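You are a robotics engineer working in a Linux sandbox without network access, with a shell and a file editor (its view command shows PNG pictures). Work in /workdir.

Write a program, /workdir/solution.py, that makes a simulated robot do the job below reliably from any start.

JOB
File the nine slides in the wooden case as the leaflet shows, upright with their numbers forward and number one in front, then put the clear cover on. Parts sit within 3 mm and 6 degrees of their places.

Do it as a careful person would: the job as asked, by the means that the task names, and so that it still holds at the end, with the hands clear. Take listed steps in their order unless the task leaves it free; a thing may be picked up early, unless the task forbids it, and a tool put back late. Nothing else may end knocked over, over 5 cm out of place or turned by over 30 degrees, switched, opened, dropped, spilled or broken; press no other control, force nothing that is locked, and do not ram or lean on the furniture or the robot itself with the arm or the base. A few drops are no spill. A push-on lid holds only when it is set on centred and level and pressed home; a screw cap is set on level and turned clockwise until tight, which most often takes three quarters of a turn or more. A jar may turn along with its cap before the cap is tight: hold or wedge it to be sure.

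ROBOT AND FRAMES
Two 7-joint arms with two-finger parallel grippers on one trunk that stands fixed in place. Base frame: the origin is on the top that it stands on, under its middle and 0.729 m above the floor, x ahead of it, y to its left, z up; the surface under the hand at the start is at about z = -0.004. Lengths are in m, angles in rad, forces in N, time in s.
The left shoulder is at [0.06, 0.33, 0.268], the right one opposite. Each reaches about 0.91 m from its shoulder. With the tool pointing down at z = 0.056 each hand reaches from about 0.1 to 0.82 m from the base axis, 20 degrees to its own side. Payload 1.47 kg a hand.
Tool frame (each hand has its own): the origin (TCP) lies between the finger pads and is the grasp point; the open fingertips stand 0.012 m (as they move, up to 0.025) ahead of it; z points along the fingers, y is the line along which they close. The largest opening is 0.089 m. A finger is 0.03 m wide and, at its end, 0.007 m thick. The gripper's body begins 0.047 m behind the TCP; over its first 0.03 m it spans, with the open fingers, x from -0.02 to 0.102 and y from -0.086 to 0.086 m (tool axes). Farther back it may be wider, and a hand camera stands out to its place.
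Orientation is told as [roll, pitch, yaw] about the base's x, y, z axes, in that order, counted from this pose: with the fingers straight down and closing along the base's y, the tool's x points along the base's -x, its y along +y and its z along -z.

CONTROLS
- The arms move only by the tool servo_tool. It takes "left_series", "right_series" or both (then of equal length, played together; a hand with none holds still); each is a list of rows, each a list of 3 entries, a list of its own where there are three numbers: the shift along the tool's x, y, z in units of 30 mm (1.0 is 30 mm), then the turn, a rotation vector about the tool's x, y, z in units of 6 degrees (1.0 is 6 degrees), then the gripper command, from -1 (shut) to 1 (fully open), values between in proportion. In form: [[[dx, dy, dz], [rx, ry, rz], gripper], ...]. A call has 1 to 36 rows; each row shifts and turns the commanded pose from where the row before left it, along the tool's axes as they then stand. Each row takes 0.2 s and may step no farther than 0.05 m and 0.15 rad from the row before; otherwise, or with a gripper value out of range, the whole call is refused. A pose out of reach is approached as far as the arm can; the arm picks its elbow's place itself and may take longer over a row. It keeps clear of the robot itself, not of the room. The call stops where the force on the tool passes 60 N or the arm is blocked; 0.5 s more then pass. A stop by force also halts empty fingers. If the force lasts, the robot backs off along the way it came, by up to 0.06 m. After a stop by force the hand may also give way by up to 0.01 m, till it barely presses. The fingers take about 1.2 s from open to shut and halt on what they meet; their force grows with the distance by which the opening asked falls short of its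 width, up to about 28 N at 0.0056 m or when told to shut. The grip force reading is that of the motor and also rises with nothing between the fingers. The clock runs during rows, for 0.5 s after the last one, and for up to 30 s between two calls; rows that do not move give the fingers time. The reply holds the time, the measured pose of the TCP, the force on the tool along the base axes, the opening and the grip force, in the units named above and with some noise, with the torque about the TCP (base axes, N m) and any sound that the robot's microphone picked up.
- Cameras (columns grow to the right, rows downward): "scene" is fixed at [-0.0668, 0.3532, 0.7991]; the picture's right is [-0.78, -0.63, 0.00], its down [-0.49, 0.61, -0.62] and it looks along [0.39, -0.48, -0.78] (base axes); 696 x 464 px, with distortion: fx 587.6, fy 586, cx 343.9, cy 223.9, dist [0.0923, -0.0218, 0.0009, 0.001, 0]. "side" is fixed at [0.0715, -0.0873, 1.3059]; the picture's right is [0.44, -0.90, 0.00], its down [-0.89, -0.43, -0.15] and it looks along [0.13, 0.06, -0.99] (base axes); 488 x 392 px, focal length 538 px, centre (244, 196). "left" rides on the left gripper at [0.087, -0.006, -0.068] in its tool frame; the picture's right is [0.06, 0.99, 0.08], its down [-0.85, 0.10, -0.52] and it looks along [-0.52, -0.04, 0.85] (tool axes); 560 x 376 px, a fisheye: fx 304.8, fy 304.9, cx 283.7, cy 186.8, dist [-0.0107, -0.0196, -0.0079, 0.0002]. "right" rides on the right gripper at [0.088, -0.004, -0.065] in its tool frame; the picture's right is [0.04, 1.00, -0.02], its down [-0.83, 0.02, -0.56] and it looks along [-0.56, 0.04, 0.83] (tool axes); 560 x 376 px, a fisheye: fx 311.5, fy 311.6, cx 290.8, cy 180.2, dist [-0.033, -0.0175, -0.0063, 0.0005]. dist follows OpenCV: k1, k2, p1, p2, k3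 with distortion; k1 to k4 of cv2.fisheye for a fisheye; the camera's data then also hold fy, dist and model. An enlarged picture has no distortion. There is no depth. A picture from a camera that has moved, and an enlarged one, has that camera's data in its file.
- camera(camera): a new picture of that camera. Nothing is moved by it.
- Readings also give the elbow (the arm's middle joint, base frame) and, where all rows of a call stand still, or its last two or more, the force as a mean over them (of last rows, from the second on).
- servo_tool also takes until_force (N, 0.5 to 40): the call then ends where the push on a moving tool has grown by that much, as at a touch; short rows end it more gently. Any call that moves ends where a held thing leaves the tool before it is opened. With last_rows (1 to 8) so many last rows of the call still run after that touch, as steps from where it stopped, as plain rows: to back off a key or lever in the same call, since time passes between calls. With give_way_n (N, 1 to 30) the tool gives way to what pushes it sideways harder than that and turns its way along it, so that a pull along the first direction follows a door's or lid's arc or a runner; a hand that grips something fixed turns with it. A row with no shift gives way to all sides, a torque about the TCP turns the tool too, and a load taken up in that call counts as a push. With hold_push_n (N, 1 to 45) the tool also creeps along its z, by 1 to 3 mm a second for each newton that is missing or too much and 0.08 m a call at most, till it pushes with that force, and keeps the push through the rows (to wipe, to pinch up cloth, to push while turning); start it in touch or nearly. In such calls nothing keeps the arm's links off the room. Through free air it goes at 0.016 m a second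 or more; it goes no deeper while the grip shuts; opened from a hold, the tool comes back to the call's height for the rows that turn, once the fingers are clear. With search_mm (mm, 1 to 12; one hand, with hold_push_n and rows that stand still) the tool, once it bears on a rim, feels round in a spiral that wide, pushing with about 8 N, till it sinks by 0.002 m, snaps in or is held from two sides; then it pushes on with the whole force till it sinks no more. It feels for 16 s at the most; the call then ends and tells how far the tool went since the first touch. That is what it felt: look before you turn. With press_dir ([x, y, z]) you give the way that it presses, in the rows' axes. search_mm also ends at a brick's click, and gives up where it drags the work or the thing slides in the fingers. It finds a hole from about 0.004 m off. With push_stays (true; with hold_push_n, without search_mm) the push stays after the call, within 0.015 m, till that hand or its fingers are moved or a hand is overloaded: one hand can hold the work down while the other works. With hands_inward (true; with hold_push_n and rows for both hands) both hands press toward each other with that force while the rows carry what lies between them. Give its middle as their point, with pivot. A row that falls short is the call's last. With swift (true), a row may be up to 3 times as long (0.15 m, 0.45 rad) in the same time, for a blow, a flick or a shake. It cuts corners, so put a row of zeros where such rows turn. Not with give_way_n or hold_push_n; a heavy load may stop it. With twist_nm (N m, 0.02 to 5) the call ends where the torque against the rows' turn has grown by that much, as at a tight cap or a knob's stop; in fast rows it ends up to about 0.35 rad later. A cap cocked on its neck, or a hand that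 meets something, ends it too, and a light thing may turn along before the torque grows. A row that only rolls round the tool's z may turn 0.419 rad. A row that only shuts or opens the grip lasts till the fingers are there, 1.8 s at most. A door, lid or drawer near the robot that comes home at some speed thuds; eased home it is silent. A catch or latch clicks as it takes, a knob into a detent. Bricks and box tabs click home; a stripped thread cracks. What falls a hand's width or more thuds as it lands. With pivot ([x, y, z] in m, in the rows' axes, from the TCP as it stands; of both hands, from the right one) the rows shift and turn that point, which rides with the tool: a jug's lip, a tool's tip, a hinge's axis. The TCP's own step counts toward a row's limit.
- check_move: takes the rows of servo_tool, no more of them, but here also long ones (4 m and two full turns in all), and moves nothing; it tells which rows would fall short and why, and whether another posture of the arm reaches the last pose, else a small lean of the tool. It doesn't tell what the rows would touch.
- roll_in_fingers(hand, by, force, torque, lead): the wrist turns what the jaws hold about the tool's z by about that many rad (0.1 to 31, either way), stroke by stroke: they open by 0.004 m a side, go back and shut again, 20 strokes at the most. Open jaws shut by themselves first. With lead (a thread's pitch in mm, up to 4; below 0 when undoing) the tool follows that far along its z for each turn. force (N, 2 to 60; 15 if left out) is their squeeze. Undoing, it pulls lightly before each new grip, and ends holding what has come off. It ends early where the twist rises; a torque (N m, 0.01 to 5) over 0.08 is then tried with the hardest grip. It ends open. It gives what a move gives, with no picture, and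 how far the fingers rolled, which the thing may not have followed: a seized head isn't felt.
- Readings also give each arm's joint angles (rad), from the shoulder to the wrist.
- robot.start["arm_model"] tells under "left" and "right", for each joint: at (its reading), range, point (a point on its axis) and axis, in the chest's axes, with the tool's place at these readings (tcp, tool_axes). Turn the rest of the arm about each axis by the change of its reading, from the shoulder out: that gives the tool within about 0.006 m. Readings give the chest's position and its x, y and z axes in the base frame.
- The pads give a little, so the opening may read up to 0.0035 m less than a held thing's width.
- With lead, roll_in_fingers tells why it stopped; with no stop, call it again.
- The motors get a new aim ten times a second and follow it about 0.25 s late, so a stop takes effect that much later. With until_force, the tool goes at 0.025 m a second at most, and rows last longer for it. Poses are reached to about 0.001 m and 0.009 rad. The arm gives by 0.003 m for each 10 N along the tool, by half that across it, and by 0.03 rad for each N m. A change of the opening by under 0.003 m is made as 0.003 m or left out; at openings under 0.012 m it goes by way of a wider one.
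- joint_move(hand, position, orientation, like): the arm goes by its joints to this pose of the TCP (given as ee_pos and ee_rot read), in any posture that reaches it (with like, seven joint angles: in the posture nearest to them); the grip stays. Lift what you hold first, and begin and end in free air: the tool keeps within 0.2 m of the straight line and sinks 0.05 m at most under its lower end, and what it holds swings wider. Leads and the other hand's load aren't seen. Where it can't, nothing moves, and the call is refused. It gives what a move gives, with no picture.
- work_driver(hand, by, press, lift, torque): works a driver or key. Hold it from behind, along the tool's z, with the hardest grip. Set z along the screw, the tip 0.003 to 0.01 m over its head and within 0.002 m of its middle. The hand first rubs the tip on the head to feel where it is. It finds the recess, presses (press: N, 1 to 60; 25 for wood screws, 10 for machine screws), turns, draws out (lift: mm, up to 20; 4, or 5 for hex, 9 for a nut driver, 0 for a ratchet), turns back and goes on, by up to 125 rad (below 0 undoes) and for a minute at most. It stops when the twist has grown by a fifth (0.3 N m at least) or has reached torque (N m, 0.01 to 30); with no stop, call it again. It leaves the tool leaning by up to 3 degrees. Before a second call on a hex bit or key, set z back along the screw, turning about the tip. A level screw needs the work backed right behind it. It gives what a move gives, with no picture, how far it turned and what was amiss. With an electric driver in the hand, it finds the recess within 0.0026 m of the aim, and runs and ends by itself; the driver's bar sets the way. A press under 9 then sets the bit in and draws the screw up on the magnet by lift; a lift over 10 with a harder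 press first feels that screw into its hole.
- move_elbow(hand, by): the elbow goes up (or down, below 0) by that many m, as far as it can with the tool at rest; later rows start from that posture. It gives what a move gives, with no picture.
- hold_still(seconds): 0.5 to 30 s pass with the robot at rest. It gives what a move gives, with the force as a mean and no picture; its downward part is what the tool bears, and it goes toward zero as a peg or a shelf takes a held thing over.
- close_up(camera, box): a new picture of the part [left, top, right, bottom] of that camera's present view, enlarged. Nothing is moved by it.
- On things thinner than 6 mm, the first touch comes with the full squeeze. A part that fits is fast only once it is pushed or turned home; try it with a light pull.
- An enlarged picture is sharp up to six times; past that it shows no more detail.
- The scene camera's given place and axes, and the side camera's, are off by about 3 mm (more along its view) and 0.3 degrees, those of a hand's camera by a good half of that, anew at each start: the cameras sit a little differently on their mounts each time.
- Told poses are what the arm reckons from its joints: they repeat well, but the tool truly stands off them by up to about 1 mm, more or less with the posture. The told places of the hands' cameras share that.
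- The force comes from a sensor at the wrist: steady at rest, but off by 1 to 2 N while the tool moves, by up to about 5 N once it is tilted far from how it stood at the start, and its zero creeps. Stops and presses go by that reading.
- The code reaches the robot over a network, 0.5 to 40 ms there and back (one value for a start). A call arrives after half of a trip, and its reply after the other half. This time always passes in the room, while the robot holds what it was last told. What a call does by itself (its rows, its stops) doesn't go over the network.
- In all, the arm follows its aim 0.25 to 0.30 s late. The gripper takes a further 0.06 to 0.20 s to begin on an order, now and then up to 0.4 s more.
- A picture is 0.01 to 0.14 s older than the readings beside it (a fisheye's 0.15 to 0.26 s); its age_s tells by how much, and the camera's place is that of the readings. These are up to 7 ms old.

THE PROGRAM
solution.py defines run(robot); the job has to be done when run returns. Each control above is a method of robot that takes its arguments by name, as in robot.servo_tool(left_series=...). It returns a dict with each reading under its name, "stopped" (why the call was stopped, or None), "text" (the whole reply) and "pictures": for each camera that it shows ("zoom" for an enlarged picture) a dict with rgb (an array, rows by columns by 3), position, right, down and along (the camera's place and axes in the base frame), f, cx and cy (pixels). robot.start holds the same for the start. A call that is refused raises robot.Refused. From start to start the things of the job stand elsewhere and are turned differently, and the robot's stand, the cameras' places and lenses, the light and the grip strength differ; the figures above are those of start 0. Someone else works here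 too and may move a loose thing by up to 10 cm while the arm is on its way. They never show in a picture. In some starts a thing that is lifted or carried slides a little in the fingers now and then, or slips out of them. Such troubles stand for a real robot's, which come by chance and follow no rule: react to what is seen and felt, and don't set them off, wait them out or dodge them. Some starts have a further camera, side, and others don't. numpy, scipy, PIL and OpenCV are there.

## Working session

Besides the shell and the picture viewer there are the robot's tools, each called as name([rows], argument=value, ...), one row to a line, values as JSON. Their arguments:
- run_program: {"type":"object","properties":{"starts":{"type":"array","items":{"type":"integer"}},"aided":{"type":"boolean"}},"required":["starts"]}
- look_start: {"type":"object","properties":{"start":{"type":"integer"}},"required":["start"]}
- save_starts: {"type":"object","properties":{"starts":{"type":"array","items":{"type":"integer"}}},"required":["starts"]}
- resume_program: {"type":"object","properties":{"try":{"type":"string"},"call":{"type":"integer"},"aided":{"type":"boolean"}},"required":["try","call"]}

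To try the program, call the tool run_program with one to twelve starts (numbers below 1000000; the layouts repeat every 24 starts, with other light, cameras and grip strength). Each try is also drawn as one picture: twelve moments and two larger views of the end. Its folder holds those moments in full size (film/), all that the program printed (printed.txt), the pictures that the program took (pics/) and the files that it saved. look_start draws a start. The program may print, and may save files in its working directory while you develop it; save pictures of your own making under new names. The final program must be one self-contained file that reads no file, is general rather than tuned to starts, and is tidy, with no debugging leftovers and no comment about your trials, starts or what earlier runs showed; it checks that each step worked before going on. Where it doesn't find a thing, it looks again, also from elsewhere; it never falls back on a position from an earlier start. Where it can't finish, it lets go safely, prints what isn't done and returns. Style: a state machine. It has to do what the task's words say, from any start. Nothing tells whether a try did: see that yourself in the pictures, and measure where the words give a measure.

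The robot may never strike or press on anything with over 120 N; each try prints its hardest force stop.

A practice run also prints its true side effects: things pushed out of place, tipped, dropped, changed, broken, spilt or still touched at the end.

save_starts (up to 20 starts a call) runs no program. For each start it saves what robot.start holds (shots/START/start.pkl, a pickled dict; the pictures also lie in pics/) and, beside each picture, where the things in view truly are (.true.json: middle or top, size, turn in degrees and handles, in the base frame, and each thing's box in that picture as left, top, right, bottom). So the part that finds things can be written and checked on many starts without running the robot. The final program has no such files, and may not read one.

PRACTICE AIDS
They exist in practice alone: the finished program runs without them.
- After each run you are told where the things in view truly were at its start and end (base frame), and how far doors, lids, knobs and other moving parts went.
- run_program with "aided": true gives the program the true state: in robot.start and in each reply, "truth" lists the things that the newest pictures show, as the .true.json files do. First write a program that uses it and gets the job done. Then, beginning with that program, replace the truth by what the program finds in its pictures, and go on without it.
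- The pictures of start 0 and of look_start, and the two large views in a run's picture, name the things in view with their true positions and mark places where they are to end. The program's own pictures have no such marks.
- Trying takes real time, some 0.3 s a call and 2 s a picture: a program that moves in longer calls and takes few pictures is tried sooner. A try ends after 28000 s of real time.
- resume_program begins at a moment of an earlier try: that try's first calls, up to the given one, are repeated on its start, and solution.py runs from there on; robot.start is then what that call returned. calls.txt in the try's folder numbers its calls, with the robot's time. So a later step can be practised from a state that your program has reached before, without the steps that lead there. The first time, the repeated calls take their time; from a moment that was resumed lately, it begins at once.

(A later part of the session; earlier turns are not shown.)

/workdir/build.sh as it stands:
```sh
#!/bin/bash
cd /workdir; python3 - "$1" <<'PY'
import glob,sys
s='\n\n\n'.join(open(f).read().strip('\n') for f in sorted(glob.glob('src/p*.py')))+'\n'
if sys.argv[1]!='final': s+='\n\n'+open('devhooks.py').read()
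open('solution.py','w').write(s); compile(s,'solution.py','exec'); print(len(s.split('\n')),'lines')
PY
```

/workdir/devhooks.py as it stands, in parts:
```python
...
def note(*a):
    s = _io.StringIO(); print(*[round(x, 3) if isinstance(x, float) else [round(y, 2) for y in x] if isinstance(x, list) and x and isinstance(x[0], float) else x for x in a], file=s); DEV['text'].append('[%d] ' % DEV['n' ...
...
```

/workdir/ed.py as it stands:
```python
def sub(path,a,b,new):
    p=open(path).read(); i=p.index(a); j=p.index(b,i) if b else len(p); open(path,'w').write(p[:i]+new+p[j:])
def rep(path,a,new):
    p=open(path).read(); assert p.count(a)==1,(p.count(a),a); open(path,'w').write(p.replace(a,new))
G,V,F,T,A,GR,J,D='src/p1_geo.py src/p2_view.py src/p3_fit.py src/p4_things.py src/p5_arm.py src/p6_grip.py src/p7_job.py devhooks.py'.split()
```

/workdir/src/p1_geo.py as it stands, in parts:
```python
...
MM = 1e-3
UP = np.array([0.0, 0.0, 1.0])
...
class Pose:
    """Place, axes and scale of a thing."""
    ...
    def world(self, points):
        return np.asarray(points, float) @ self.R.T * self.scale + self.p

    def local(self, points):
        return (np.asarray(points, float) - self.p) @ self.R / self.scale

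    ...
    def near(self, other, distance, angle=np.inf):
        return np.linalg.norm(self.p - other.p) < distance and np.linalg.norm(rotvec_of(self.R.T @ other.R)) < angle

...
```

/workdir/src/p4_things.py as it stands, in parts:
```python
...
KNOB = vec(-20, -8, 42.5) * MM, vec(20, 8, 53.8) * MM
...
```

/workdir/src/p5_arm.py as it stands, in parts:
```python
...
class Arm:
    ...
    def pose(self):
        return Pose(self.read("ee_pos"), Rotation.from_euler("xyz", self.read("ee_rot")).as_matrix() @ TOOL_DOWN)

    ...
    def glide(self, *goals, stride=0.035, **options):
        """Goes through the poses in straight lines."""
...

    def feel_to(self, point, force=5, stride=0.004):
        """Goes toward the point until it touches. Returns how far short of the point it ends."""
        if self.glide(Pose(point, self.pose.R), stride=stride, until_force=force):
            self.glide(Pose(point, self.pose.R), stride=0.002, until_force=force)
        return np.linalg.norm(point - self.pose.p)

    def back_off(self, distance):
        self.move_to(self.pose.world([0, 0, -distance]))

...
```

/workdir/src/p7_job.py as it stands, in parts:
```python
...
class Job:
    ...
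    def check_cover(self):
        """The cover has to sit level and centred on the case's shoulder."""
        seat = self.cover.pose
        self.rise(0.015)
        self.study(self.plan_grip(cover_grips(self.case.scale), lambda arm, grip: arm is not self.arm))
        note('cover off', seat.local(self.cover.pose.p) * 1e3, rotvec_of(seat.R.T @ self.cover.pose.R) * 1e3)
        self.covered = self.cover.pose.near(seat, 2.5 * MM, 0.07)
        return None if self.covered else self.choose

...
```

run_program(starts=[2,0,5,10,14,17,20,21], aided=true)

```text
start 2: the program ran to its end; ended at 614 s after 459 calls; force stops 0; side effects: none; picture: runs/017_start2/film.png
truly, at the start (base frame, m): wooden slide case middle [0.283, -0.081, 0.019], turned -97.0 degrees; red lecture slide middle [0.235, 0.018, 0.026], turned -100.0 degrees; yellow lecture slide middle [0.289, 0.009, 0.026], turned 83.0 degrees; blue lecture slide middle [0.231, 0.099, 0.026], turned 83.0 degrees; white lecture slide middle [0.343, 0.003, 0.026], turned 90.0 degrees; green lecture slide middle [0.204, -0.308, 0.026], turned -90.0 degrees; orange lecture slide middle [0.352, 0.09, 0.026], turned 81.0 degrees; black lecture slide middle [0.252, -0.312, 0.026], turned 83.0 degrees; pink lecture slide middle [0.334, -0.319, 0.026], turned -85.0 degrees; teal lecture slide middle [0.315, 0.085, 0.026], turned -91.0 degrees; clear slide cover middle [0.264, -0.212, 0.028], turned -96.0 degrees; lecture slide leaflet middle [0.522, -0.17, 0.128], turned -93.0 degrees; blue folder middle [0.517, -0.542, 0.247], turned -95.0 degrees; stack of papers middle [0.517, -0.539, 0.234], turned -96.0 degrees; black folder middle [0.519, -0.537, 0.22], turned -96.0 degrees; stack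 of papers middle [0.517, -0.539, 0.207], turned -98.0 degrees
truly, at the end (base frame, m): wooden slide case middle [0.283, -0.081, 0.019], turned -97.0 degrees; red lecture slide middle [0.214, -0.072, 0.036], turned -97.0 degrees; yellow lecture slide middle [0.231, -0.075, 0.036], turned -97.0 degrees; blue lecture slide middle [0.248, -0.077, 0.036], turned -97.0 degrees; white lecture slide middle [0.265, -0.079, 0.036], turned -97.0 degrees; green lecture slide middle [0.284, -0.08, 0.036], turned -97.0 degrees; orange lecture slide middle [0.301, -0.083, 0.036], turned -97.0 degrees; black lecture slide middle [0.317, -0.085, 0.036], turned -97.0 degrees; pink lecture slide middle [0.336, -0.088, 0.036], turned -97.0 degrees; teal lecture slide middle [0.353, -0.089, 0.036], turned -97.0 degrees; clear slide cover middle [0.284, -0.081, 0.053], turned -97.0 degrees; blue folder middle [0.517, -0.542, 0.247], turned -95.0 degrees; stack of papers middle [0.517, -0.539, 0.234], turned -96.0 degrees; black folder middle [0.519, -0.537, 0.22], turned -96.0 degrees; stack of papers middle [0.517, -0.539, 0.207], turned -98.0 degrees; black folder middle [0.517, -0.537, 0.194], turned -97.0 degrees
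truly, parts that move: radio aerial tip slides from 0 (shut) to 170 (open) mm: 0 at the start, 0 to 0 on the way, 0 at the end; radio aerial turns from 0 (shut) to 115 (open) degrees: -0 at the start, -0 to -0 on the way, -0 at the end; radio tuning dial turns from 0 (shut) to 280 (open) degrees: 35 at the start, 35 to 35 on the way, 35 at the end; disc player play key slides from 0 (shut) to 2 (open) mm: -0 at the start, -0 to -0 on the way, -0 at the end
take_slide: stopped in row 5 (left hand): the held thing left the tool
filed [9, 8, 7, 6, 5, 4, 3, 2, 1] covered True calls 459

start 0: the program ran to its end; ended at 559 s after 415 calls; force stops 0; side effects: none; picture: runs/017_start0/film.png
truly, at the start (base frame, m): wooden slide case middle [0.292, -0.016, 0.019], turned -96.0 degrees; red lecture slide middle [0.248, -0.227, 0.026], turned -76.0 degrees; yellow lecture slide middle [0.342, 0.174, 0.026], turned -82.0 degrees; blue lecture slide middle [0.301, 0.177, 0.026], turned 97.0 degrees; white lecture slide middle [0.219, 0.093, 0.026], turned -88.0 degrees; green lecture slide middle [0.309, -0.223, 0.026], turned 95.0 degrees; orange lecture slide middle [0.233, 0.158, 0.026], turned -77.0 degrees; black lecture slide middle [0.301, 0.09, 0.026], turned -102.0 degrees; pink lecture slide middle [0.346, -0.24, 0.026], turned -85.0 degrees; teal lecture slide middle [0.374, 0.087, 0.026], turned 99.0 degrees; clear slide cover middle [0.286, -0.139, 0.028], turned 90.0 degrees; lecture slide leaflet middle [0.526, -0.047, 0.128], turned -83.0 degrees; blue folder middle [0.593, -0.41, 0.255], turned -86.0 degrees; stack of papers middle [0.594, -0.407, 0.242], turned -87.0 degrees; black folder middle [0.595, -0.405, 0.229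], turned -87.0 degrees; stack of papers middle [0.594, -0.406, 0.216], turned -89.0 degrees
truly, at the end (base frame, m): wooden slide case middle [0.292, -0.016, 0.019], turned -96.0 degrees; red lecture slide middle [0.222, -0.009, 0.037], turned -96.0 degrees; yellow lecture slide middle [0.24, -0.011, 0.037], turned -96.0 degrees; blue lecture slide middle [0.256, -0.013, 0.037], turned -95.0 degrees; white lecture slide middle [0.274, -0.014, 0.037], turned -96.0 degrees; green lecture slide middle [0.292, -0.016, 0.037], turned -96.0 degrees; orange lecture slide middle [0.31, -0.017, 0.037], turned -96.0 degrees; black lecture slide middle [0.327, -0.019, 0.037], turned -96.0 degrees; pink lecture slide middle [0.344, -0.021, 0.037], turned -96.0 degrees; teal lecture slide middle [0.362, -0.022, 0.037], turned -96.0 degrees; clear slide cover middle [0.292, -0.016, 0.053], turned 84.0 degrees; blue folder middle [0.593, -0.41, 0.255], turned -86.0 degrees; stack of papers middle [0.594, -0.407, 0.242], turned -87.0 degrees; black folder middle [0.595, -0.405, 0.229], turned -87.0 degrees; stack of papers middle [0.594, -0.406, 0.216], turned -89.0 degrees; stack of papers middle [0.592, -0.408, 0.153], turned -88.0 degrees
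truly, parts that move: radio aerial tip slides from 0 (shut) to 170 (open) mm: 0 at the start, 0 to 0 on the way, 0 at the end; radio aerial turns from 0 (shut) to 115 (open) degrees: -0 at the start, -0 to -0 on the way, -0 at the end; disc player play key slides from 0 (shut) to 2 (open) mm: -0 at the start, -0 to -0 on the way, -0 at the end
filed [9, 8, 7, 6, 5, 4, 3, 2, 1] covered True calls 415

start 5: the program ran to its end; ended at 629 s after 435 calls; force stops 0; side effects: none; picture: runs/017_start5/film.png
truly, at the start (base frame, m): wooden slide case middle [0.3, 0.053, 0.02], turned -86.0 degrees; red lecture slide middle [0.237, 0.223, 0.027], turned 87.0 degrees; yellow lecture slide middle [0.3, -0.147, 0.027], turned 104.0 degrees; blue lecture slide middle [0.227, 0.146, 0.027], turned 95.0 degrees; white lecture slide middle [0.263, 0.232, 0.027], turned 114.0 degrees; green lecture slide middle [0.362, -0.173, 0.027], turned -101.0 degrees; orange lecture slide middle [0.251, -0.163, 0.027], turned 94.0 degrees; black lecture slide middle [0.347, 0.18, 0.027], turned 84.0 degrees; pink lecture slide middle [0.278, 0.173, 0.027], turned 85.0 degrees; teal lecture slide middle [0.369, 0.23, 0.027], turned 87.0 degrees; clear slide cover middle [0.315, -0.052, 0.029], turned 96.0 degrees; lecture slide leaflet middle [0.54, -0.007, 0.13], turned -89.0 degrees; black folder middle [0.629, -0.356, 0.232], turned -86.0 degrees; stack of papers middle [0.629, -0.359, 0.245], turned -85.0 degrees; stack of papers middle [0.629, -0.358, 0.218], turned -87.0 degrees; black folder middle [0.629, -0.357, 0.205], turned -86.0 degrees
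truly, at the end (base frame, m): wooden slide case middle [0.3, 0.053, 0.02], turned -86.0 degrees; red lecture slide middle [0.233, 0.047, 0.037], turned -86.0 degrees; yellow lecture slide middle [0.25, 0.05, 0.037], turned -86.0 degrees; blue lecture slide middle [0.267, 0.05, 0.037], turned -86.0 degrees; white lecture slide middle [0.284, 0.052, 0.037], turned -86.0 degrees; green lecture slide middle [0.3, 0.054, 0.037], turned -86.0 degrees; orange lecture slide middle [0.317, 0.054, 0.037], turned -86.0 degrees; black lecture slide middle [0.334, 0.056, 0.037], turned -86.0 degrees; pink lecture slide middle [0.351, 0.056, 0.037], turned -86.0 degrees; teal lecture slide middle [0.368, 0.059, 0.037], turned -86.0 degrees; clear slide cover middle [0.3, 0.053, 0.053], turned 94.0 degrees; blue folder middle [0.629, -0.362, 0.258], turned -84.0 degrees; stack of papers middle [0.629, -0.359, 0.245], turned -85.0 degrees; black folder middle [0.629, -0.356, 0.232], turned -86.0 degrees; stack of papers middle [0.629, -0.358, 0.218], turned -87.0 degrees; black folder middle [0.629, -0.357, 0.205], turned -86.0 degrees
truly, parts that move: radio aerial turns from 0 (shut) to 115 (open) degrees: -0 at the start, -0 to -0 on the way, -0 at the end; disc player play key slides from 0 (shut) to 2 (open) mm: -0 at the start, -0 to -0 on the way, -0 at the end
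filed [9, 8, 7, 6, 5, 4, 3, 2, 1] covered True calls 435

start 10: the program ran to its end; ended at 584 s after 423 calls; force stops 0; side effects: none; picture: runs/017_start10/film.png
truly, at the start (base frame, m): wooden slide case middle [0.29, -0.081, 0.021], turned -96.0 degrees; red lecture slide middle [0.251, -0.311, 0.028], turned 85.0 degrees; yellow lecture slide middle [0.317, -0.283, 0.028], turned -82.0 degrees; blue lecture slide middle [0.249, 0.023, 0.028], turned -95.0 degrees; white lecture slide middle [0.362, 0.093, 0.028], turned 90.0 degrees; green lecture slide middle [0.285, 0.103, 0.028], turned -105.0 degrees; orange lecture slide middle [0.313, 0.031, 0.028], turned -91.0 degrees; black lecture slide middle [0.218, -0.291, 0.028], turned 85.0 degrees; pink lecture slide middle [0.256, 0.098, 0.028], turned 83.0 degrees; teal lecture slide middle [0.366, 0.011, 0.028], turned 84.0 degrees; clear slide cover middle [0.288, -0.198, 0.03], turned 99.0 degrees; lecture slide leaflet middle [0.531, -0.169, 0.131], turned -93.0 degrees; blue folder middle [0.541, -0.547, 0.259], turned -95.0 degrees; stack of papers middle [0.541, -0.545, 0.246], turned -95.0 degrees; black folder middle [0.543, -0.543, 0.233], turned -96.0 degrees; stack of papers middle [0.541, -0.544, 0.219], turned -97.0 degrees
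truly, at the end (base frame, m): wooden slide case middle [0.29, -0.082, 0.021], turned -96.0 degrees; red lecture slide middle [0.222, -0.074, 0.039], turned -96.0 degrees; yellow lecture slide middle [0.239, -0.076, 0.039], turned -96.0 degrees; blue lecture slide middle [0.256, -0.078, 0.039], turned -96.0 degrees; white lecture slide middle [0.273, -0.079, 0.039], turned -96.0 degrees; green lecture slide middle [0.29, -0.081, 0.039], turned -96.0 degrees; orange lecture slide middle [0.307, -0.083, 0.039], turned -96.0 degrees; black lecture slide middle [0.324, -0.085, 0.039], turned -96.0 degrees; pink lecture slide middle [0.341, -0.088, 0.039], turned -96.0 degrees; teal lecture slide middle [0.358, -0.089, 0.039], turned -96.0 degrees; clear slide cover middle [0.289, -0.082, 0.055], turned 84.0 degrees; blue folder middle [0.541, -0.547, 0.259], turned -95.0 degrees; stack of papers middle [0.541, -0.545, 0.246], turned -95.0 degrees; black folder middle [0.543, -0.543, 0.233], turned -96.0 degrees; stack of papers middle [0.541, -0.544, 0.219], turned -97.0 degrees; black folder middle [0.541, -0.543, 0.206], turned -96.0 degrees
truly, parts that move: radio aerial tip slides from 0 (shut) to 170 (open) mm: 0 at the start, 0 to 0 on the way, 0 at the end; radio aerial turns from 0 (shut) to 115 (open) degrees: -0 at the start, -0 to -0 on the way, -0 at the end; disc player play key slides from 0 (shut) to 2 (open) mm: -0 at the start, -0 to -0 on the way, -0 at the end; radio tuning dial turns from 0 (shut) to 280 (open) degrees: 35 at the start, 35 to 35 on the way, 35 at the end
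filed [9, 8, 7, 6, 5, 4, 3, 2, 1] covered True calls 423

start 14: the program ran to its end; ended at 612 s after 455 calls; force stops 0; side effects: none; picture: runs/017_start14/film.png
truly, at the start (base frame, m): wooden slide case middle [0.269, -0.123, 0.015], turned -93.0 degrees; red lecture slide middle [0.308, -0.348, 0.022], turned 98.0 degrees; yellow lecture slide middle [0.273, -0.328, 0.022], turned -77.0 degrees; blue lecture slide middle [0.26, -0.02, 0.022], turned 81.0 degrees; white lecture slide middle [0.214, -0.323, 0.022], turned -83.0 degrees; green lecture slide middle [0.231, 0.042, 0.022], turned 103.0 degrees; orange lecture slide middle [0.365, 0.046, 0.022], turned 84.0 degrees; black lecture slide middle [0.331, -0.007, 0.022], turned -99.0 degrees; pink lecture slide middle [0.22, -0.012, 0.022], turned 94.0 degrees; teal lecture slide middle [0.26, 0.051, 0.022], turned -102.0 degrees; clear slide cover middle [0.265, -0.223, 0.024], turned -96.0 degrees; blue folder middle [0.537, -0.589, 0.256], turned -92.0 degrees; stack of papers middle [0.537, -0.585, 0.238], turned -92.0 degrees; black folder middle [0.538, -0.583, 0.226], turned -93.0 degrees; stack of papers middle [0.537, -0.585, 0.213], turned -94.0 degrees; black folder middle [0.54, -0.584, 0.2], turned -93.0 degrees
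truly, at the end (base frame, m): wooden slide case middle [0.268, -0.123, 0.015], turned -93.0 degrees; red lecture slide middle [0.199, -0.119, 0.033], turned -93.0 degrees; yellow lecture slide middle [0.216, -0.12, 0.033], turned -93.0 degrees; blue lecture slide middle [0.234, -0.121, 0.033], turned -93.0 degrees; white lecture slide middle [0.251, -0.122, 0.033], turned -93.0 degrees; green lecture slide middle [0.269, -0.122, 0.033], turned -93.0 degrees; orange lecture slide middle [0.286, -0.123, 0.033], turned -93.0 degrees; black lecture slide middle [0.303, -0.125, 0.033], turned -93.0 degrees; pink lecture slide middle [0.32, -0.126, 0.033], turned -93.0 degrees; teal lecture slide middle [0.337, -0.126, 0.033], turned -93.0 degrees; clear slide cover middle [0.268, -0.122, 0.049], turned -93.0 degrees; blue folder middle [0.537, -0.589, 0.256], turned -92.0 degrees; stack of papers middle [0.537, -0.585, 0.238], turned -92.0 degrees; black folder middle [0.538, -0.583, 0.226], turned -93.0 degrees; stack of papers middle [0.537, -0.585, 0.213], turned -94.0 degrees; black folder middle [0.54, -0.584, 0.2], turned -93.0 degrees
truly, parts that move: radio tuning dial turns from 0 (shut) to 280 (open) degrees: 35 at the start, 35 to 35 on the way, 35 at the end; radio volume dial turns from 0 (shut) to 240 (open) degrees: 0 at the start, 0 to 0 on the way, 0 at the end; radio power switch slides from 0 (shut) to 14 (open) mm: 0 at the start, 0 to 0 on the way, 0 at the end; disc player play key slides from 0 (shut) to 2 (open) mm: -0 at the start, -0 to -0 on the way, -0 at the end
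filed [9, 8, 7, 6, 5, 4, 3, 2, 1] covered True calls 455

start 17: the program ran to its end; ended at 576 s after 432 calls; force stops 0; side effects: none; picture: runs/017_start17/film.png
truly, at the start (base frame, m): wooden slide case middle [0.263, -0.012, 0.014], turned -88.0 degrees; red lecture slide middle [0.191, 0.167, 0.02], turned -88.0 degrees; yellow lecture slide middle [0.351, -0.212, 0.02], turned -79.0 degrees; blue lecture slide middle [0.27, -0.227, 0.02], turned -88.0 degrees; white lecture slide middle [0.273, 0.07, 0.02], turned -85.0 degrees; green lecture slide middle [0.193, 0.086, 0.02], turned 92.0 degrees; orange lecture slide middle [0.273, 0.161, 0.02], turned 99.0 degrees; black lecture slide middle [0.313, 0.086, 0.02], turned -82.0 degrees; pink lecture slide middle [0.301, 0.163, 0.02], turned -102.0 degrees; teal lecture slide middle [0.215, -0.216, 0.02], turned 104.0 degrees; clear slide cover middle [0.276, -0.121, 0.022], turned -87.0 degrees; lecture slide leaflet middle [0.52, -0.047, 0.123], turned -91.0 degrees; black folder middle [0.564, -0.434, 0.226], turned -89.0 degrees; stack of papers middle [0.573, -0.438, 0.238], turned -88.0 degrees; blue folder middle [0.573, -0.441, 0.251], turned -87.0 degrees; stack of papers middle [0.569, -0.438, 0.213], turned -88.0 degrees
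truly, at the end (base frame, m): wooden slide case middle [0.263, -0.012, 0.014], turned -88.0 degrees; red lecture slide middle [0.195, -0.015, 0.031], turned -88.0 degrees; yellow lecture slide middle [0.212, -0.013, 0.031], turned -88.0 degrees; blue lecture slide middle [0.229, -0.013, 0.031], turned -88.0 degrees; white lecture slide middle [0.246, -0.013, 0.031], turned -88.0 degrees; green lecture slide middle [0.263, -0.011, 0.031], turned -88.0 degrees; orange lecture slide middle [0.28, -0.011, 0.031], turned -88.0 degrees; black lecture slide middle [0.298, -0.011, 0.031], turned -88.0 degrees; pink lecture slide middle [0.315, -0.01, 0.031], turned -88.0 degrees; teal lecture slide middle [0.332, -0.01, 0.031], turned -88.0 degrees; clear slide cover middle [0.263, -0.012, 0.047], turned -88.0 degrees; blue folder middle [0.573, -0.441, 0.251], turned -87.0 degrees; stack of papers middle [0.573, -0.438, 0.238], turned -88.0 degrees; black folder middle [0.564, -0.434, 0.226], turned -89.0 degrees; stack of papers middle [0.569, -0.438, 0.213], turned -88.0 degrees; black folder middle [0.572, -0.436, 0.2], turned -89.0 degrees
truly, parts that move: disc player play key slides from 0 (shut) to 2 (open) mm: -0 at the start, -0 to -0 on the way, -0 at the end; radio aerial turns from 0 (shut) to 115 (open) degrees: -0 at the start, -0 to -0 on the way, -0 at the end; radio tuning dial turns from 0 (shut) to 280 (open) degrees: 35 at the start, 35 to 35 on the way, 35 at the end
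insert_slide: the slide did not go into its slot
filed [9, 8, 7, 6, 5, 4, 3, 2, 1] covered True calls 432

start 20: the program ran to its end; ended at 585 s after 429 calls; force stops 0; side effects: none; picture: runs/017_start20/film.png
truly, at the start (base frame, m): wooden slide case middle [0.268, -0.117, 0.013], turned -88.0 degrees; red lecture slide middle [0.334, -0.325, 0.02], turned -99.0 degrees; yellow lecture slide middle [0.326, 0.005, 0.02], turned 93.0 degrees; blue lecture slide middle [0.238, -0.31, 0.02], turned 76.0 degrees; white lecture slide middle [0.317, 0.063, 0.02], turned 70.0 degrees; green lecture slide middle [0.258, -0.017, 0.02], turned 98.0 degrees; orange lecture slide middle [0.264, 0.064, 0.02], turned 86.0 degrees; black lecture slide middle [0.211, 0.072, 0.02], turned -93.0 degrees; pink lecture slide middle [0.207, -0.288, 0.02], turned 100.0 degrees; teal lecture slide middle [0.217, -0.017, 0.02], turned 88.0 degrees; clear slide cover middle [0.263, -0.222, 0.022], turned 81.0 degrees; lecture slide leaflet middle [0.499, -0.195, 0.124], turned -100.0 degrees; blue folder middle [0.519, -0.571, 0.241], turned -94.0 degrees; stack of papers middle [0.52, -0.568, 0.228], turned -94.0 degrees; black folder middle [0.521, -0.566, 0.215], turned -94.0 degrees; pocket diary middle [0.345, 0.185, -0.001], turned -117.0 degrees
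truly, at the end (base frame, m): wooden slide case middle [0.268, -0.117, 0.013], turned -88.0 degrees; red lecture slide middle [0.2, -0.12, 0.03], turned -88.0 degrees; yellow lecture slide middle [0.218, -0.12, 0.03], turned -88.0 degrees; blue lecture slide middle [0.234, -0.118, 0.03], turned -87.0 degrees; white lecture slide middle [0.251, -0.117, 0.03], turned -88.0 degrees; green lecture slide middle [0.268, -0.117, 0.03], turned -88.0 degrees; orange lecture slide middle [0.284, -0.117, 0.03], turned -88.0 degrees; black lecture slide middle [0.301, -0.115, 0.03], turned -88.0 degrees; pink lecture slide middle [0.318, -0.115, 0.03], turned -88.0 degrees; teal lecture slide middle [0.335, -0.115, 0.03], turned -88.0 degrees; clear slide cover middle [0.268, -0.117, 0.046], turned 92.0 degrees; blue folder middle [0.519, -0.571, 0.241], turned -94.0 degrees; stack of papers middle [0.52, -0.568, 0.228], turned -94.0 degrees; black folder middle [0.521, -0.566, 0.215], turned -94.0 degrees; stack of papers middle [0.52, -0.568, 0.203], turned -96.0 degrees; black folder middle [0.519, -0.566, 0.19], turned -95.0 degrees
truly, parts that move: disc player play key slides from 0 (shut) to 2 (open) mm: -0 at the start, -0 to -0 on the way, -0 at the end; radio aerial turns from 0 (shut) to 115 (open) degrees: -0 at the start, -0 to -0 on the way, -0 at the end; radio tuning dial turns from 0 (shut) to 280 (open) degrees: 35 at the start, 35 to 35 on the way, 35 at the end; radio volume dial turns from 0 (shut) to 240 (open) degrees: 0 at the start, 0 to 0 on the way, 0 at the end; radio power switch slides from 0 (shut) to 14 (open) mm: 0 at the start, 0 to 0 on the way, 0 at the end
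insert_slide: the slide did not go into its slot
filed [9, 8, 7, 6, 5, 4, 3, 2, 1] covered True calls 429

start 21: the program ran to its end; ended at 639 s after 458 calls; force stops 0; side effects: none; picture: runs/017_start21/film.png
truly, at the start (base frame, m): wooden slide case middle [0.262, 0.107, 0.015], turned -83.0 degrees; red lecture slide middle [0.294, 0.281, 0.021], turned -71.0 degrees; yellow lecture slide middle [0.375, -0.092, 0.021], turned -65.0 degrees; blue lecture slide middle [0.187, 0.192, 0.021], turned -84.0 degrees; white lecture slide middle [0.303, 0.208, 0.021], turned -94.0 degrees; green lecture slide middle [0.259, 0.288, 0.021], turned -90.0 degrees; orange lecture slide middle [0.241, 0.205, 0.021], turned 97.0 degrees; black lecture slide middle [0.196, 0.27, 0.021], turned -88.0 degrees; pink lecture slide middle [0.277, -0.135, 0.021], turned 92.0 degrees; teal lecture slide middle [0.219, -0.126, 0.021], turned 96.0 degrees; clear slide cover middle [0.278, -0.012, 0.023], turned 84.0 degrees; lecture slide leaflet middle [0.515, 0.093, 0.124], turned -90.0 degrees; disc player play key middle [0.537, 0.386, 0.031], slid to -0.0 (shut 0.0, open 0.002); blue folder middle [0.601, -0.283, 0.243], turned -83.0 degrees; stack of papers middle [0.6, -0.282, 0.229], turned -83.0 degrees; black folder middle [0.597, -0.28, 0.215], turned -83.0 degrees
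truly, at the end (base frame, m): wooden slide case middle [0.262, 0.107, 0.015], turned -83.0 degrees; red lecture slide middle [0.192, 0.1, 0.032], turned -83.0 degrees; yellow lecture slide middle [0.21, 0.101, 0.032], turned -83.0 degrees; blue lecture slide middle [0.227, 0.103, 0.032], turned -83.0 degrees; white lecture slide middle [0.244, 0.105, 0.032], turned -83.0 degrees; green lecture slide middle [0.261, 0.107, 0.032], turned -83.0 degrees; orange lecture slide middle [0.279, 0.11, 0.032], turned -83.0 degrees; black lecture slide middle [0.297, 0.112, 0.032], turned -83.0 degrees; pink lecture slide middle [0.314, 0.113, 0.032], turned -83.0 degrees; teal lecture slide middle [0.331, 0.116, 0.032], turned -83.0 degrees; clear slide cover middle [0.262, 0.108, 0.049], turned 97.0 degrees; blue folder middle [0.601, -0.283, 0.243], turned -83.0 degrees; stack of papers middle [0.6, -0.282, 0.229], turned -83.0 degrees; black folder middle [0.597, -0.28, 0.215], turned -83.0 degrees; stack of papers middle [0.6, -0.281, 0.202], turned -84.0 degrees; stack of papers middle [0.6, -0.283, 0.144], turned -84.0 degrees
truly, parts that move: disc player play key slides from 0 (shut) to 2 (open) mm: -0 at the start, -0 to -0 on the way, -0 at the end
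insert_slide: the slide did not go into its slot
filed [9, 8, 7, 6, 5, 4, 3, 2, 1] covered True calls 458
```

```bash
cd /workdir && for s in 17 20 21; do echo "## $s"; grep -B9 -A14 "PRINT insert" runs/017_start$s/notes.txt | grep -v "\] plan" | sed 's/; the commanded pose.*//' | cut -c1-170; done
```

```text
## 17
[368] fit [0.85, 0.9, 0.75] 0.795 seen 0.693 red(-0.4 -0.1 -0.4 | -0.4)
[372] at grip [ 0.02  0.09 -0.38] [-2.59 -0.31 -4.01] 0.386
[373] shut 0.003
[374] == insert_slide  t=499 left
[377] case 0.779 0.841 0.62 [ 0.09 -0.43  0.  ] err(-0.1 -0.4 -0.7 | -0.4) s 0.9611/0.9545
[377] held hover w 0.0030 red(-0.4 1.0 -1.1 | -0.3)
[380]    stopped: servo_tool stopped in row 8 (left hand): the force on the tool changed by as much as was asked
[381]    stopped: servo_tool stopped in row 3 (left hand): the force on the tool changed by as much as was asked
[381] in [  0.44  -0.08 -21.06] [-0.6  0.2  0.9] 21.067
[381] PRINT insert_slide: the slide did not go into its slot
[381] == recover  t=508 left
[383] == insert_slide  t=510 left
[386] case 0.791 0.858 0.623 [-0.08  0.09  0.  ] err(-0.2 -0.3 -0.7 | -0.4) s 0.9611/0.9545
[386] held hover w 0.0030 red(-0.5 0.3 -0.3 | 0.3)
[389] in [ -0.18  -0.78 -12.56] [-0.5 -0.1  0.6] 13.912
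[391] == check_slide  t=519 left
[395] check 0.874 0.846 [ 0.64 -0.89  0.11] red(-0.7 -0.1 0.2 | -0.4)
[395] label 1 [0.96 0.61]
[395] == take_cover  t=523 left
[406] fit [0.95, 0.95, 0.83] 0.792 seen 1.0 err(-0.0 -0.4 1.5 | -0.1) tilt 0.4/0
[410] at grip [ 0.12 -0.    0.65] [-0.42  1.7   0.76] 0.661
[411] shut 0.066
[412] == put_cover  t=550 right
## 20
[233] fit [0.83, 0.85, 0.79] 0.814 seen 0.752 green(-0.4 -0.1 1.6 | 0.2)
[237] at grip [-0.28  0.18  0.11] [-1.09  4.66  0.14] 0.35
[238] shut 0.003
[239] == insert_slide  t=328 left
[244] case 0.78 0.819 0.701 [-0.01  0.05  0.  ] err(-0.4 -0.3 1.9 | 0.3) s 0.9378/0.9343
[244] held hover w 0.0029 green(0.4 -0.7 1.9 | 0.2)
[247]    stopped: servo_tool stopped in row 7 (left hand): the force on the tool changed by as much as was asked
[248]    stopped: servo_tool stopped in row 3 (left hand): the force on the tool changed by as much as was asked
[248] in [ -0.07   0.08 -20.36] [ 0.3 -0.3 -0.4] 20.361
[248] PRINT insert_slide: the slide did not go into its slot
[248] == recover  t=342 left
[250] == insert_slide  t=344 left
[253] case 0.788 0.836 0.695 [ 0.11 -0.19  0.  ] err(-0.3 -0.5 1.9 | 0.3) s 0.9378/0.9343
[253] held hover w 0.0029 green(-0.1 0.6 2.1 | 0.2)
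[256] in [  0.02  -0.22 -13.56] [ 0.3  0.3 -0.2] 14.493
[258] == check_slide  t=353 left
[262] check 0.904 0.862 [-0.24 -0.08 -0.27] green(-0.5 -0.6 2.0 | 0.1)
[262] label 5 [0.91 0.83]
[262] == take_slide  t=356 left
[273] fit [0.77, 0.8, 0.81] 0.772 seen 0.691 white(-0.1 -0.3 1.9 | 0.2)
[277] at grip [ 0.11 -0.41 -0.26] [-0.43 -0.5   0.8 ] 0.498
[278] shut 0.003
[279] == insert_slide  t=381 left
## 21
[220] fit [0.74, 0.74, 0.78] 0.744 seen 0.737 orange(-0.8 0.9 1.4 | -0.0)
[224] at grip [0.84 0.26 0.15] [ 3.17 -3.3   6.46] 0.891
[225] shut 0.003
[226] == insert_slide  t=326 left
[231] case 0.833 0.861 0.786 [-0.14  0.94  0.  ] err(-0.6 1.3 -0.1 | -0.1) s 0.9743/0.9697
[231] held hover w 0.0032 orange(-0.5 1.2 1.2 | 0.1)
[234]    stopped: servo_tool stopped in row 8 (left hand): the force on the tool changed by as much as was asked
[235]    stopped: servo_tool stopped in row 3 (left hand): the force on the tool changed by as much as was asked
[235] in [  0.17   0.84 -22.06] [-0.1  0.4 -0.2] 22.109
[235] PRINT insert_slide: the slide did not go into its slot
[235] == recover  t=339 left
[237] == insert_slide  t=342 left
[240] case 0.842 0.874 0.785 [0.07 0.   0.  ] err(-0.6 1.3 -0.1 | -0.1) s 0.9743/0.9697
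[240] held hover w 0.0032 orange(0.2 1.1 1.2 | 0.1)
[243]    stopped: servo_tool stopped in row 7 (left hand): the force on the tool changed by as much as was asked
[244] in [ -0.08   0.34 -13.46] [ 0.2  0.3 -0.4] 14.641
[246] == check_slide  t=352 left
[250] check 0.847 0.786 [-0.25  0.05 -1.31] orange(0.6 0.4 -0.7 | -0.4) tilt 2/3
[250] label 6 [0.92 0.8 ]
[250] == take_slide  t=356 left
[263] fit [0.85, 0.82, 0.83] 0.82 seen 0.742 green(-1.3 0.3 1.3 | 0.3)
[267] at grip [-0.01 -0.34  0.3 ] [ 1.77 -0.13  2.88] 0.457
[268] shut 0.003
```

```bash
cd /workdir && grep -h "\] on " runs/017_start*/notes.txt; grep -h "cover off" runs/017_start*/notes.txt; grep -h "text:\|REFUSED" runs/017_start*/notes.txt | cut -c1-200 | sed 's/^\[[0-9]*\]//' | sort | uniq -c | sort -rn | head; python3 - <<'E'
from ed import *
sub(A,"    def feel_to(","    def back_off",'''    def feel_to(self, point, force=5):
        """Goes toward the point until a touch holds it up. Returns how far short of the point it ends."""
        for stride in (4 * MM, *4 * [2 * MM]):
            before = self.pose
            if not self.glide(Pose(point, before.R), stride=stride, until_force=force) or self.pose.near(before, MM):
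                break
        return np.linalg.norm(point - self.pose.p)

''')
E
grep -h "\] cal \|\] room" runs/017_start*/notes.txt | cut -c1-150
```

```text
[401] on [0.03 0.14 0.22] [-0.1 -0.8  2.9]
[407] on [-0.23  0.05 -0.45] [-0.2  0.3  0.5]
[406] on [-0.04  0.55 -0.03] [-0.1  0.2 -0.8]
[441] on [-0.16 -0.07 -0.89] [-0.1  1.2  0.8]
[418] on [-0.36  0.58 -0.34] [0.2 1.  1.3]
[445] on [-0.75  0.44 -0.06] [-0.2  0.3  1.1]
[415] on [-0.25 -0.24 -0.69] [-0.4 -0.2  2. ]
[444] on [-0.32 -0.01  0.1 ] [-0.2 -1.5  2. ]
[421] on [ 0.04 -0.45 -0.1 ] [ 0.   0.1 -0.5]
[413] cover off [-0.3   0.05  0.02] [-3.86  5.31 -1.42]
[421] cover off [-1.06 -0.36 -0.09] [-8.33  9.39 -5.  ]
[418] cover off [-0.41  2.73  0.17] [37.6  -3.95  1.76]
[453] cover off [ 0.56 -0.61 -0.16] [-18.26  -7.01  -3.17]
[430] cover off [-0.27  1.36  0.21] [17.1  11.65 -1.84]
[457] cover off [ 0.9   0.07 -0.13] [-2.75 -7.2   4.39]
[427] cover off [-0.42 -0.88  0.39] [-8.66 11.13 -3.26]
[456] cover off [ 0.12 -1.25  0.03] [-25.99   0.76   0.85]
[433] cover off [ 0.35 -1.52  0.08] [-24.6   -3.72  -0.7 ]
      1     text: right hand out of reach, approached as far as the arm can: row 6 (row 6: the arm would meet the other arm; short by 0.013 m and 0.0 rad)
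      1     text: left hand out of reach, approached as far as the arm can: row 5 (row 5: the arm is stretched; short by 0.009 m and 0.0 rad)
[8] room [ 0.41 -0.03  0.  ] [ 0.45 -0.26  0.  ]
[27] cal 5 0.204 [-1.13 -0.44  0.55] err(-0.5 0.4 2.3 | 0.3) s 0.9862/0.9798
[61] cal 5 0.228 [ 0.83 -0.53 -1.86] err(0.1 0.8 0.4 | 0.5) s 0.9862/0.9798
[8] room [ 0.41 -0.12  0.  ] [ 0.41 -0.35  0.  ]
[27] cal 5 0.194 [0.58 0.78 0.62] err(-0.1 -0.1 -0.1 | 0.2) s 0.9520/0.9495
[61] cal 5 0.129 [ 0.85 -0.47  1.26] err(0.1 -0.4 0.4 | 0.2) s 0.9520/0.9495
[8] room [ 0.39 -0.15  0.  ] [ 0.4  -0.38  0.  ]
[27] cal 5 0.253 [ 1.91 -0.62 -2.52] err(-0.6 1.0 0.3 | -0.1) s 0.9636/0.9596
[61] cal 5 0.257 [-0.79 -1.62 -1.14] err(-0.6 0.1 1.9 | -0.3) s 0.9636/0.9596
[10] room [ 0.38 -0.04  0.  ] [ 0.41 -0.26  0.  ]
[29] cal 5 0.142 [-0.27 -0.17  0.26] err(0.1 -0.0 -0.7 | -0.4) s 0.9611/0.9545
[63] cal 5 0.227 [ 1.13 -2.69 -2.73] err(-0.1 0.0 0.3 | -0.3) s 0.9611/0.9545
[8] room [ 0.4  -0.13  0.  ] [ 0.39 -0.37  0.  ]
[27] cal 5 0.15 [-0.95 -0.07  1.03] err(0.6 -0.8 0.5 | 0.0) s 0.9831/0.9798
[61] cal 5 0.225 [-0.48 -0.48 -0.69] err(0.7 0.1 0.6 | -0.1) s 0.9831/0.9798
[8] room [ 0.38 -0.14  0.  ] [ 0.4  -0.36  0.  ]
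[27] cal 5 0.298 [ 1.69 -0.9   2.25] err(-0.6 -0.4 1.9 | 0.3) s 0.9378/0.9343
[59] cal 5 0.225 [-0.1  -0.42 -1.26] err(-0.7 -0.2 1.0 | 0.3) s 0.9378/0.9343
[10] room [0.38 0.09 0.  ] [ 0.43 -0.14  0.  ]
[29] cal 5 0.287 [ 0.62 -0.55 -1.01] err(-0.6 1.5 -0.1 | -0.3) s 0.9743/0.9697
[63] cal 5 0.134 [-2.25  0.99 -2.09] err(-0.2 0.1 -0.4 | -0.4) s 0.9743/0.9697
[8] room [0.42 0.04 0.  ] [ 0.46 -0.18  0.  ]
[27] cal 5 0.334 [ 0.08 -0.02 -4.61] err(-0.3 0.2 -0.1 | 0.5) s 0.9410/0.9394
[61] cal 5 0.307 [-0.05 -0.09  0.7 ] err(-0.4 0.1 1.6 | 0.6) s 0.9410/0.9394
```

```bash
cd /workdir && python3 - <<'E'
from ed import *
rep(J,'''        self.covered = self.cover.pose.near(seat, 2.5 * MM, 0.07)
''','''        knob = Pose(UP * KNOB[1][2])
        self.covered = (self.cover.pose @ knob).near(seat @ knob, 2.5 * MM, 0.07)
''')
rep(J,"note('cover off', seat.local(self.cover.pose.p) * 1e3,","note('cover off', (seat.local(self.cover.pose.world(UP * 0.0538)) - UP * 0.0538) * 1e3,")
E
./build.sh; grep -H "left the tool" runs/*/notes.txt | grep PRINT | sed 's/; the commanded.*//; s/notes.txt//' | cut -c1-130; grep -B6 -A3 "meet the other arm" runs/017*/notes.txt | cut -c1-190
```

```text
1769 lines
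runs/013_start1/:[172] PRINT take_slide: stopped in row 3 (left hand): the held thing left the tool
runs/013_start1/:[488] PRINT find_case: stopped in row 6 (right hand): the held thing left the tool
runs/013_start1/:[563] PRINT put_cover: stopped in row 7 (right hand): the held thing left the tool
runs/013_start2/:[113] PRINT take_slide: stopped in row 4 (left hand): the held thing left the tool
runs/015_start3/:[184] PRINT insert_slide: stopped (left hand): the held thing left the tool
runs/015_start3/:[553] PRINT insert_slide: stopped in row 8 (right hand): the held thing left the tool
runs/015_start3/:[780] PRINT take_slide: stopped in row 5 (right hand): the held thing left the tool
runs/016_start2/:[156] PRINT take_slide: stopped in row 5 (right hand): the held thing left the tool
runs/016_start2/:[359] PRINT take_slide: stopped in row 5 (left hand): the held thing left the tool
runs/016_start3/:[185] PRINT take_slide: stopped in row 5 (left hand): the held thing left the tool
runs/016_start4/:[206] PRINT take_slide: stopped in row 6 (right hand): the held thing left the tool
runs/016_start4/:[316] PRINT take_slide: stopped in row 5 (left hand): the held thing left the tool
runs/017_start2/:[367] PRINT take_slide: stopped in row 5 (left hand): the held thing left the tool
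runs/017_start21/notes.txt-[128] == read_slide  t=193 right
runs/017_start21/notes.txt-[128] plan right 0.285 room 28.758 138.043 w 0.003 [ 0.    0.   30.84] lean 0.008 yaw 1.604
runs/017_start21/notes.txt-[128] plan right 0.212 room 28.758 138.043 w 0.003 [ 0.    0.   30.84] lean 0.008 yaw -1.538
runs/017_start21/notes.txt-[131] fit [0.9] 0.886 seen 0.724 black(-0.1 0.2 1.0 | -0.1)
runs/017_start21/notes.txt-[131] == read_slide  t=197 right
runs/017_start21/notes.txt-[131] plan left -0.047 room 7.329 85.433 w 0.003 [ 0.    0.   30.84] lean 0.002 yaw 1.574
runs/017_start21/notes.txt:[132]    text: right hand out of reach, approached as far as the arm can: row 6 (row 6: the arm would meet the other arm; short by 0.013 m and 0.0 rad)
runs/017_start21/notes.txt-[136] fit [0.83] 0.814 seen 0.724 green(-1.4 0.5 0.9 | 0.3)
runs/017_start21/notes.txt-[136] label 5 [0.91 0.82]
runs/017_start21/notes.txt-[136] == read_slide  t=207 left
```

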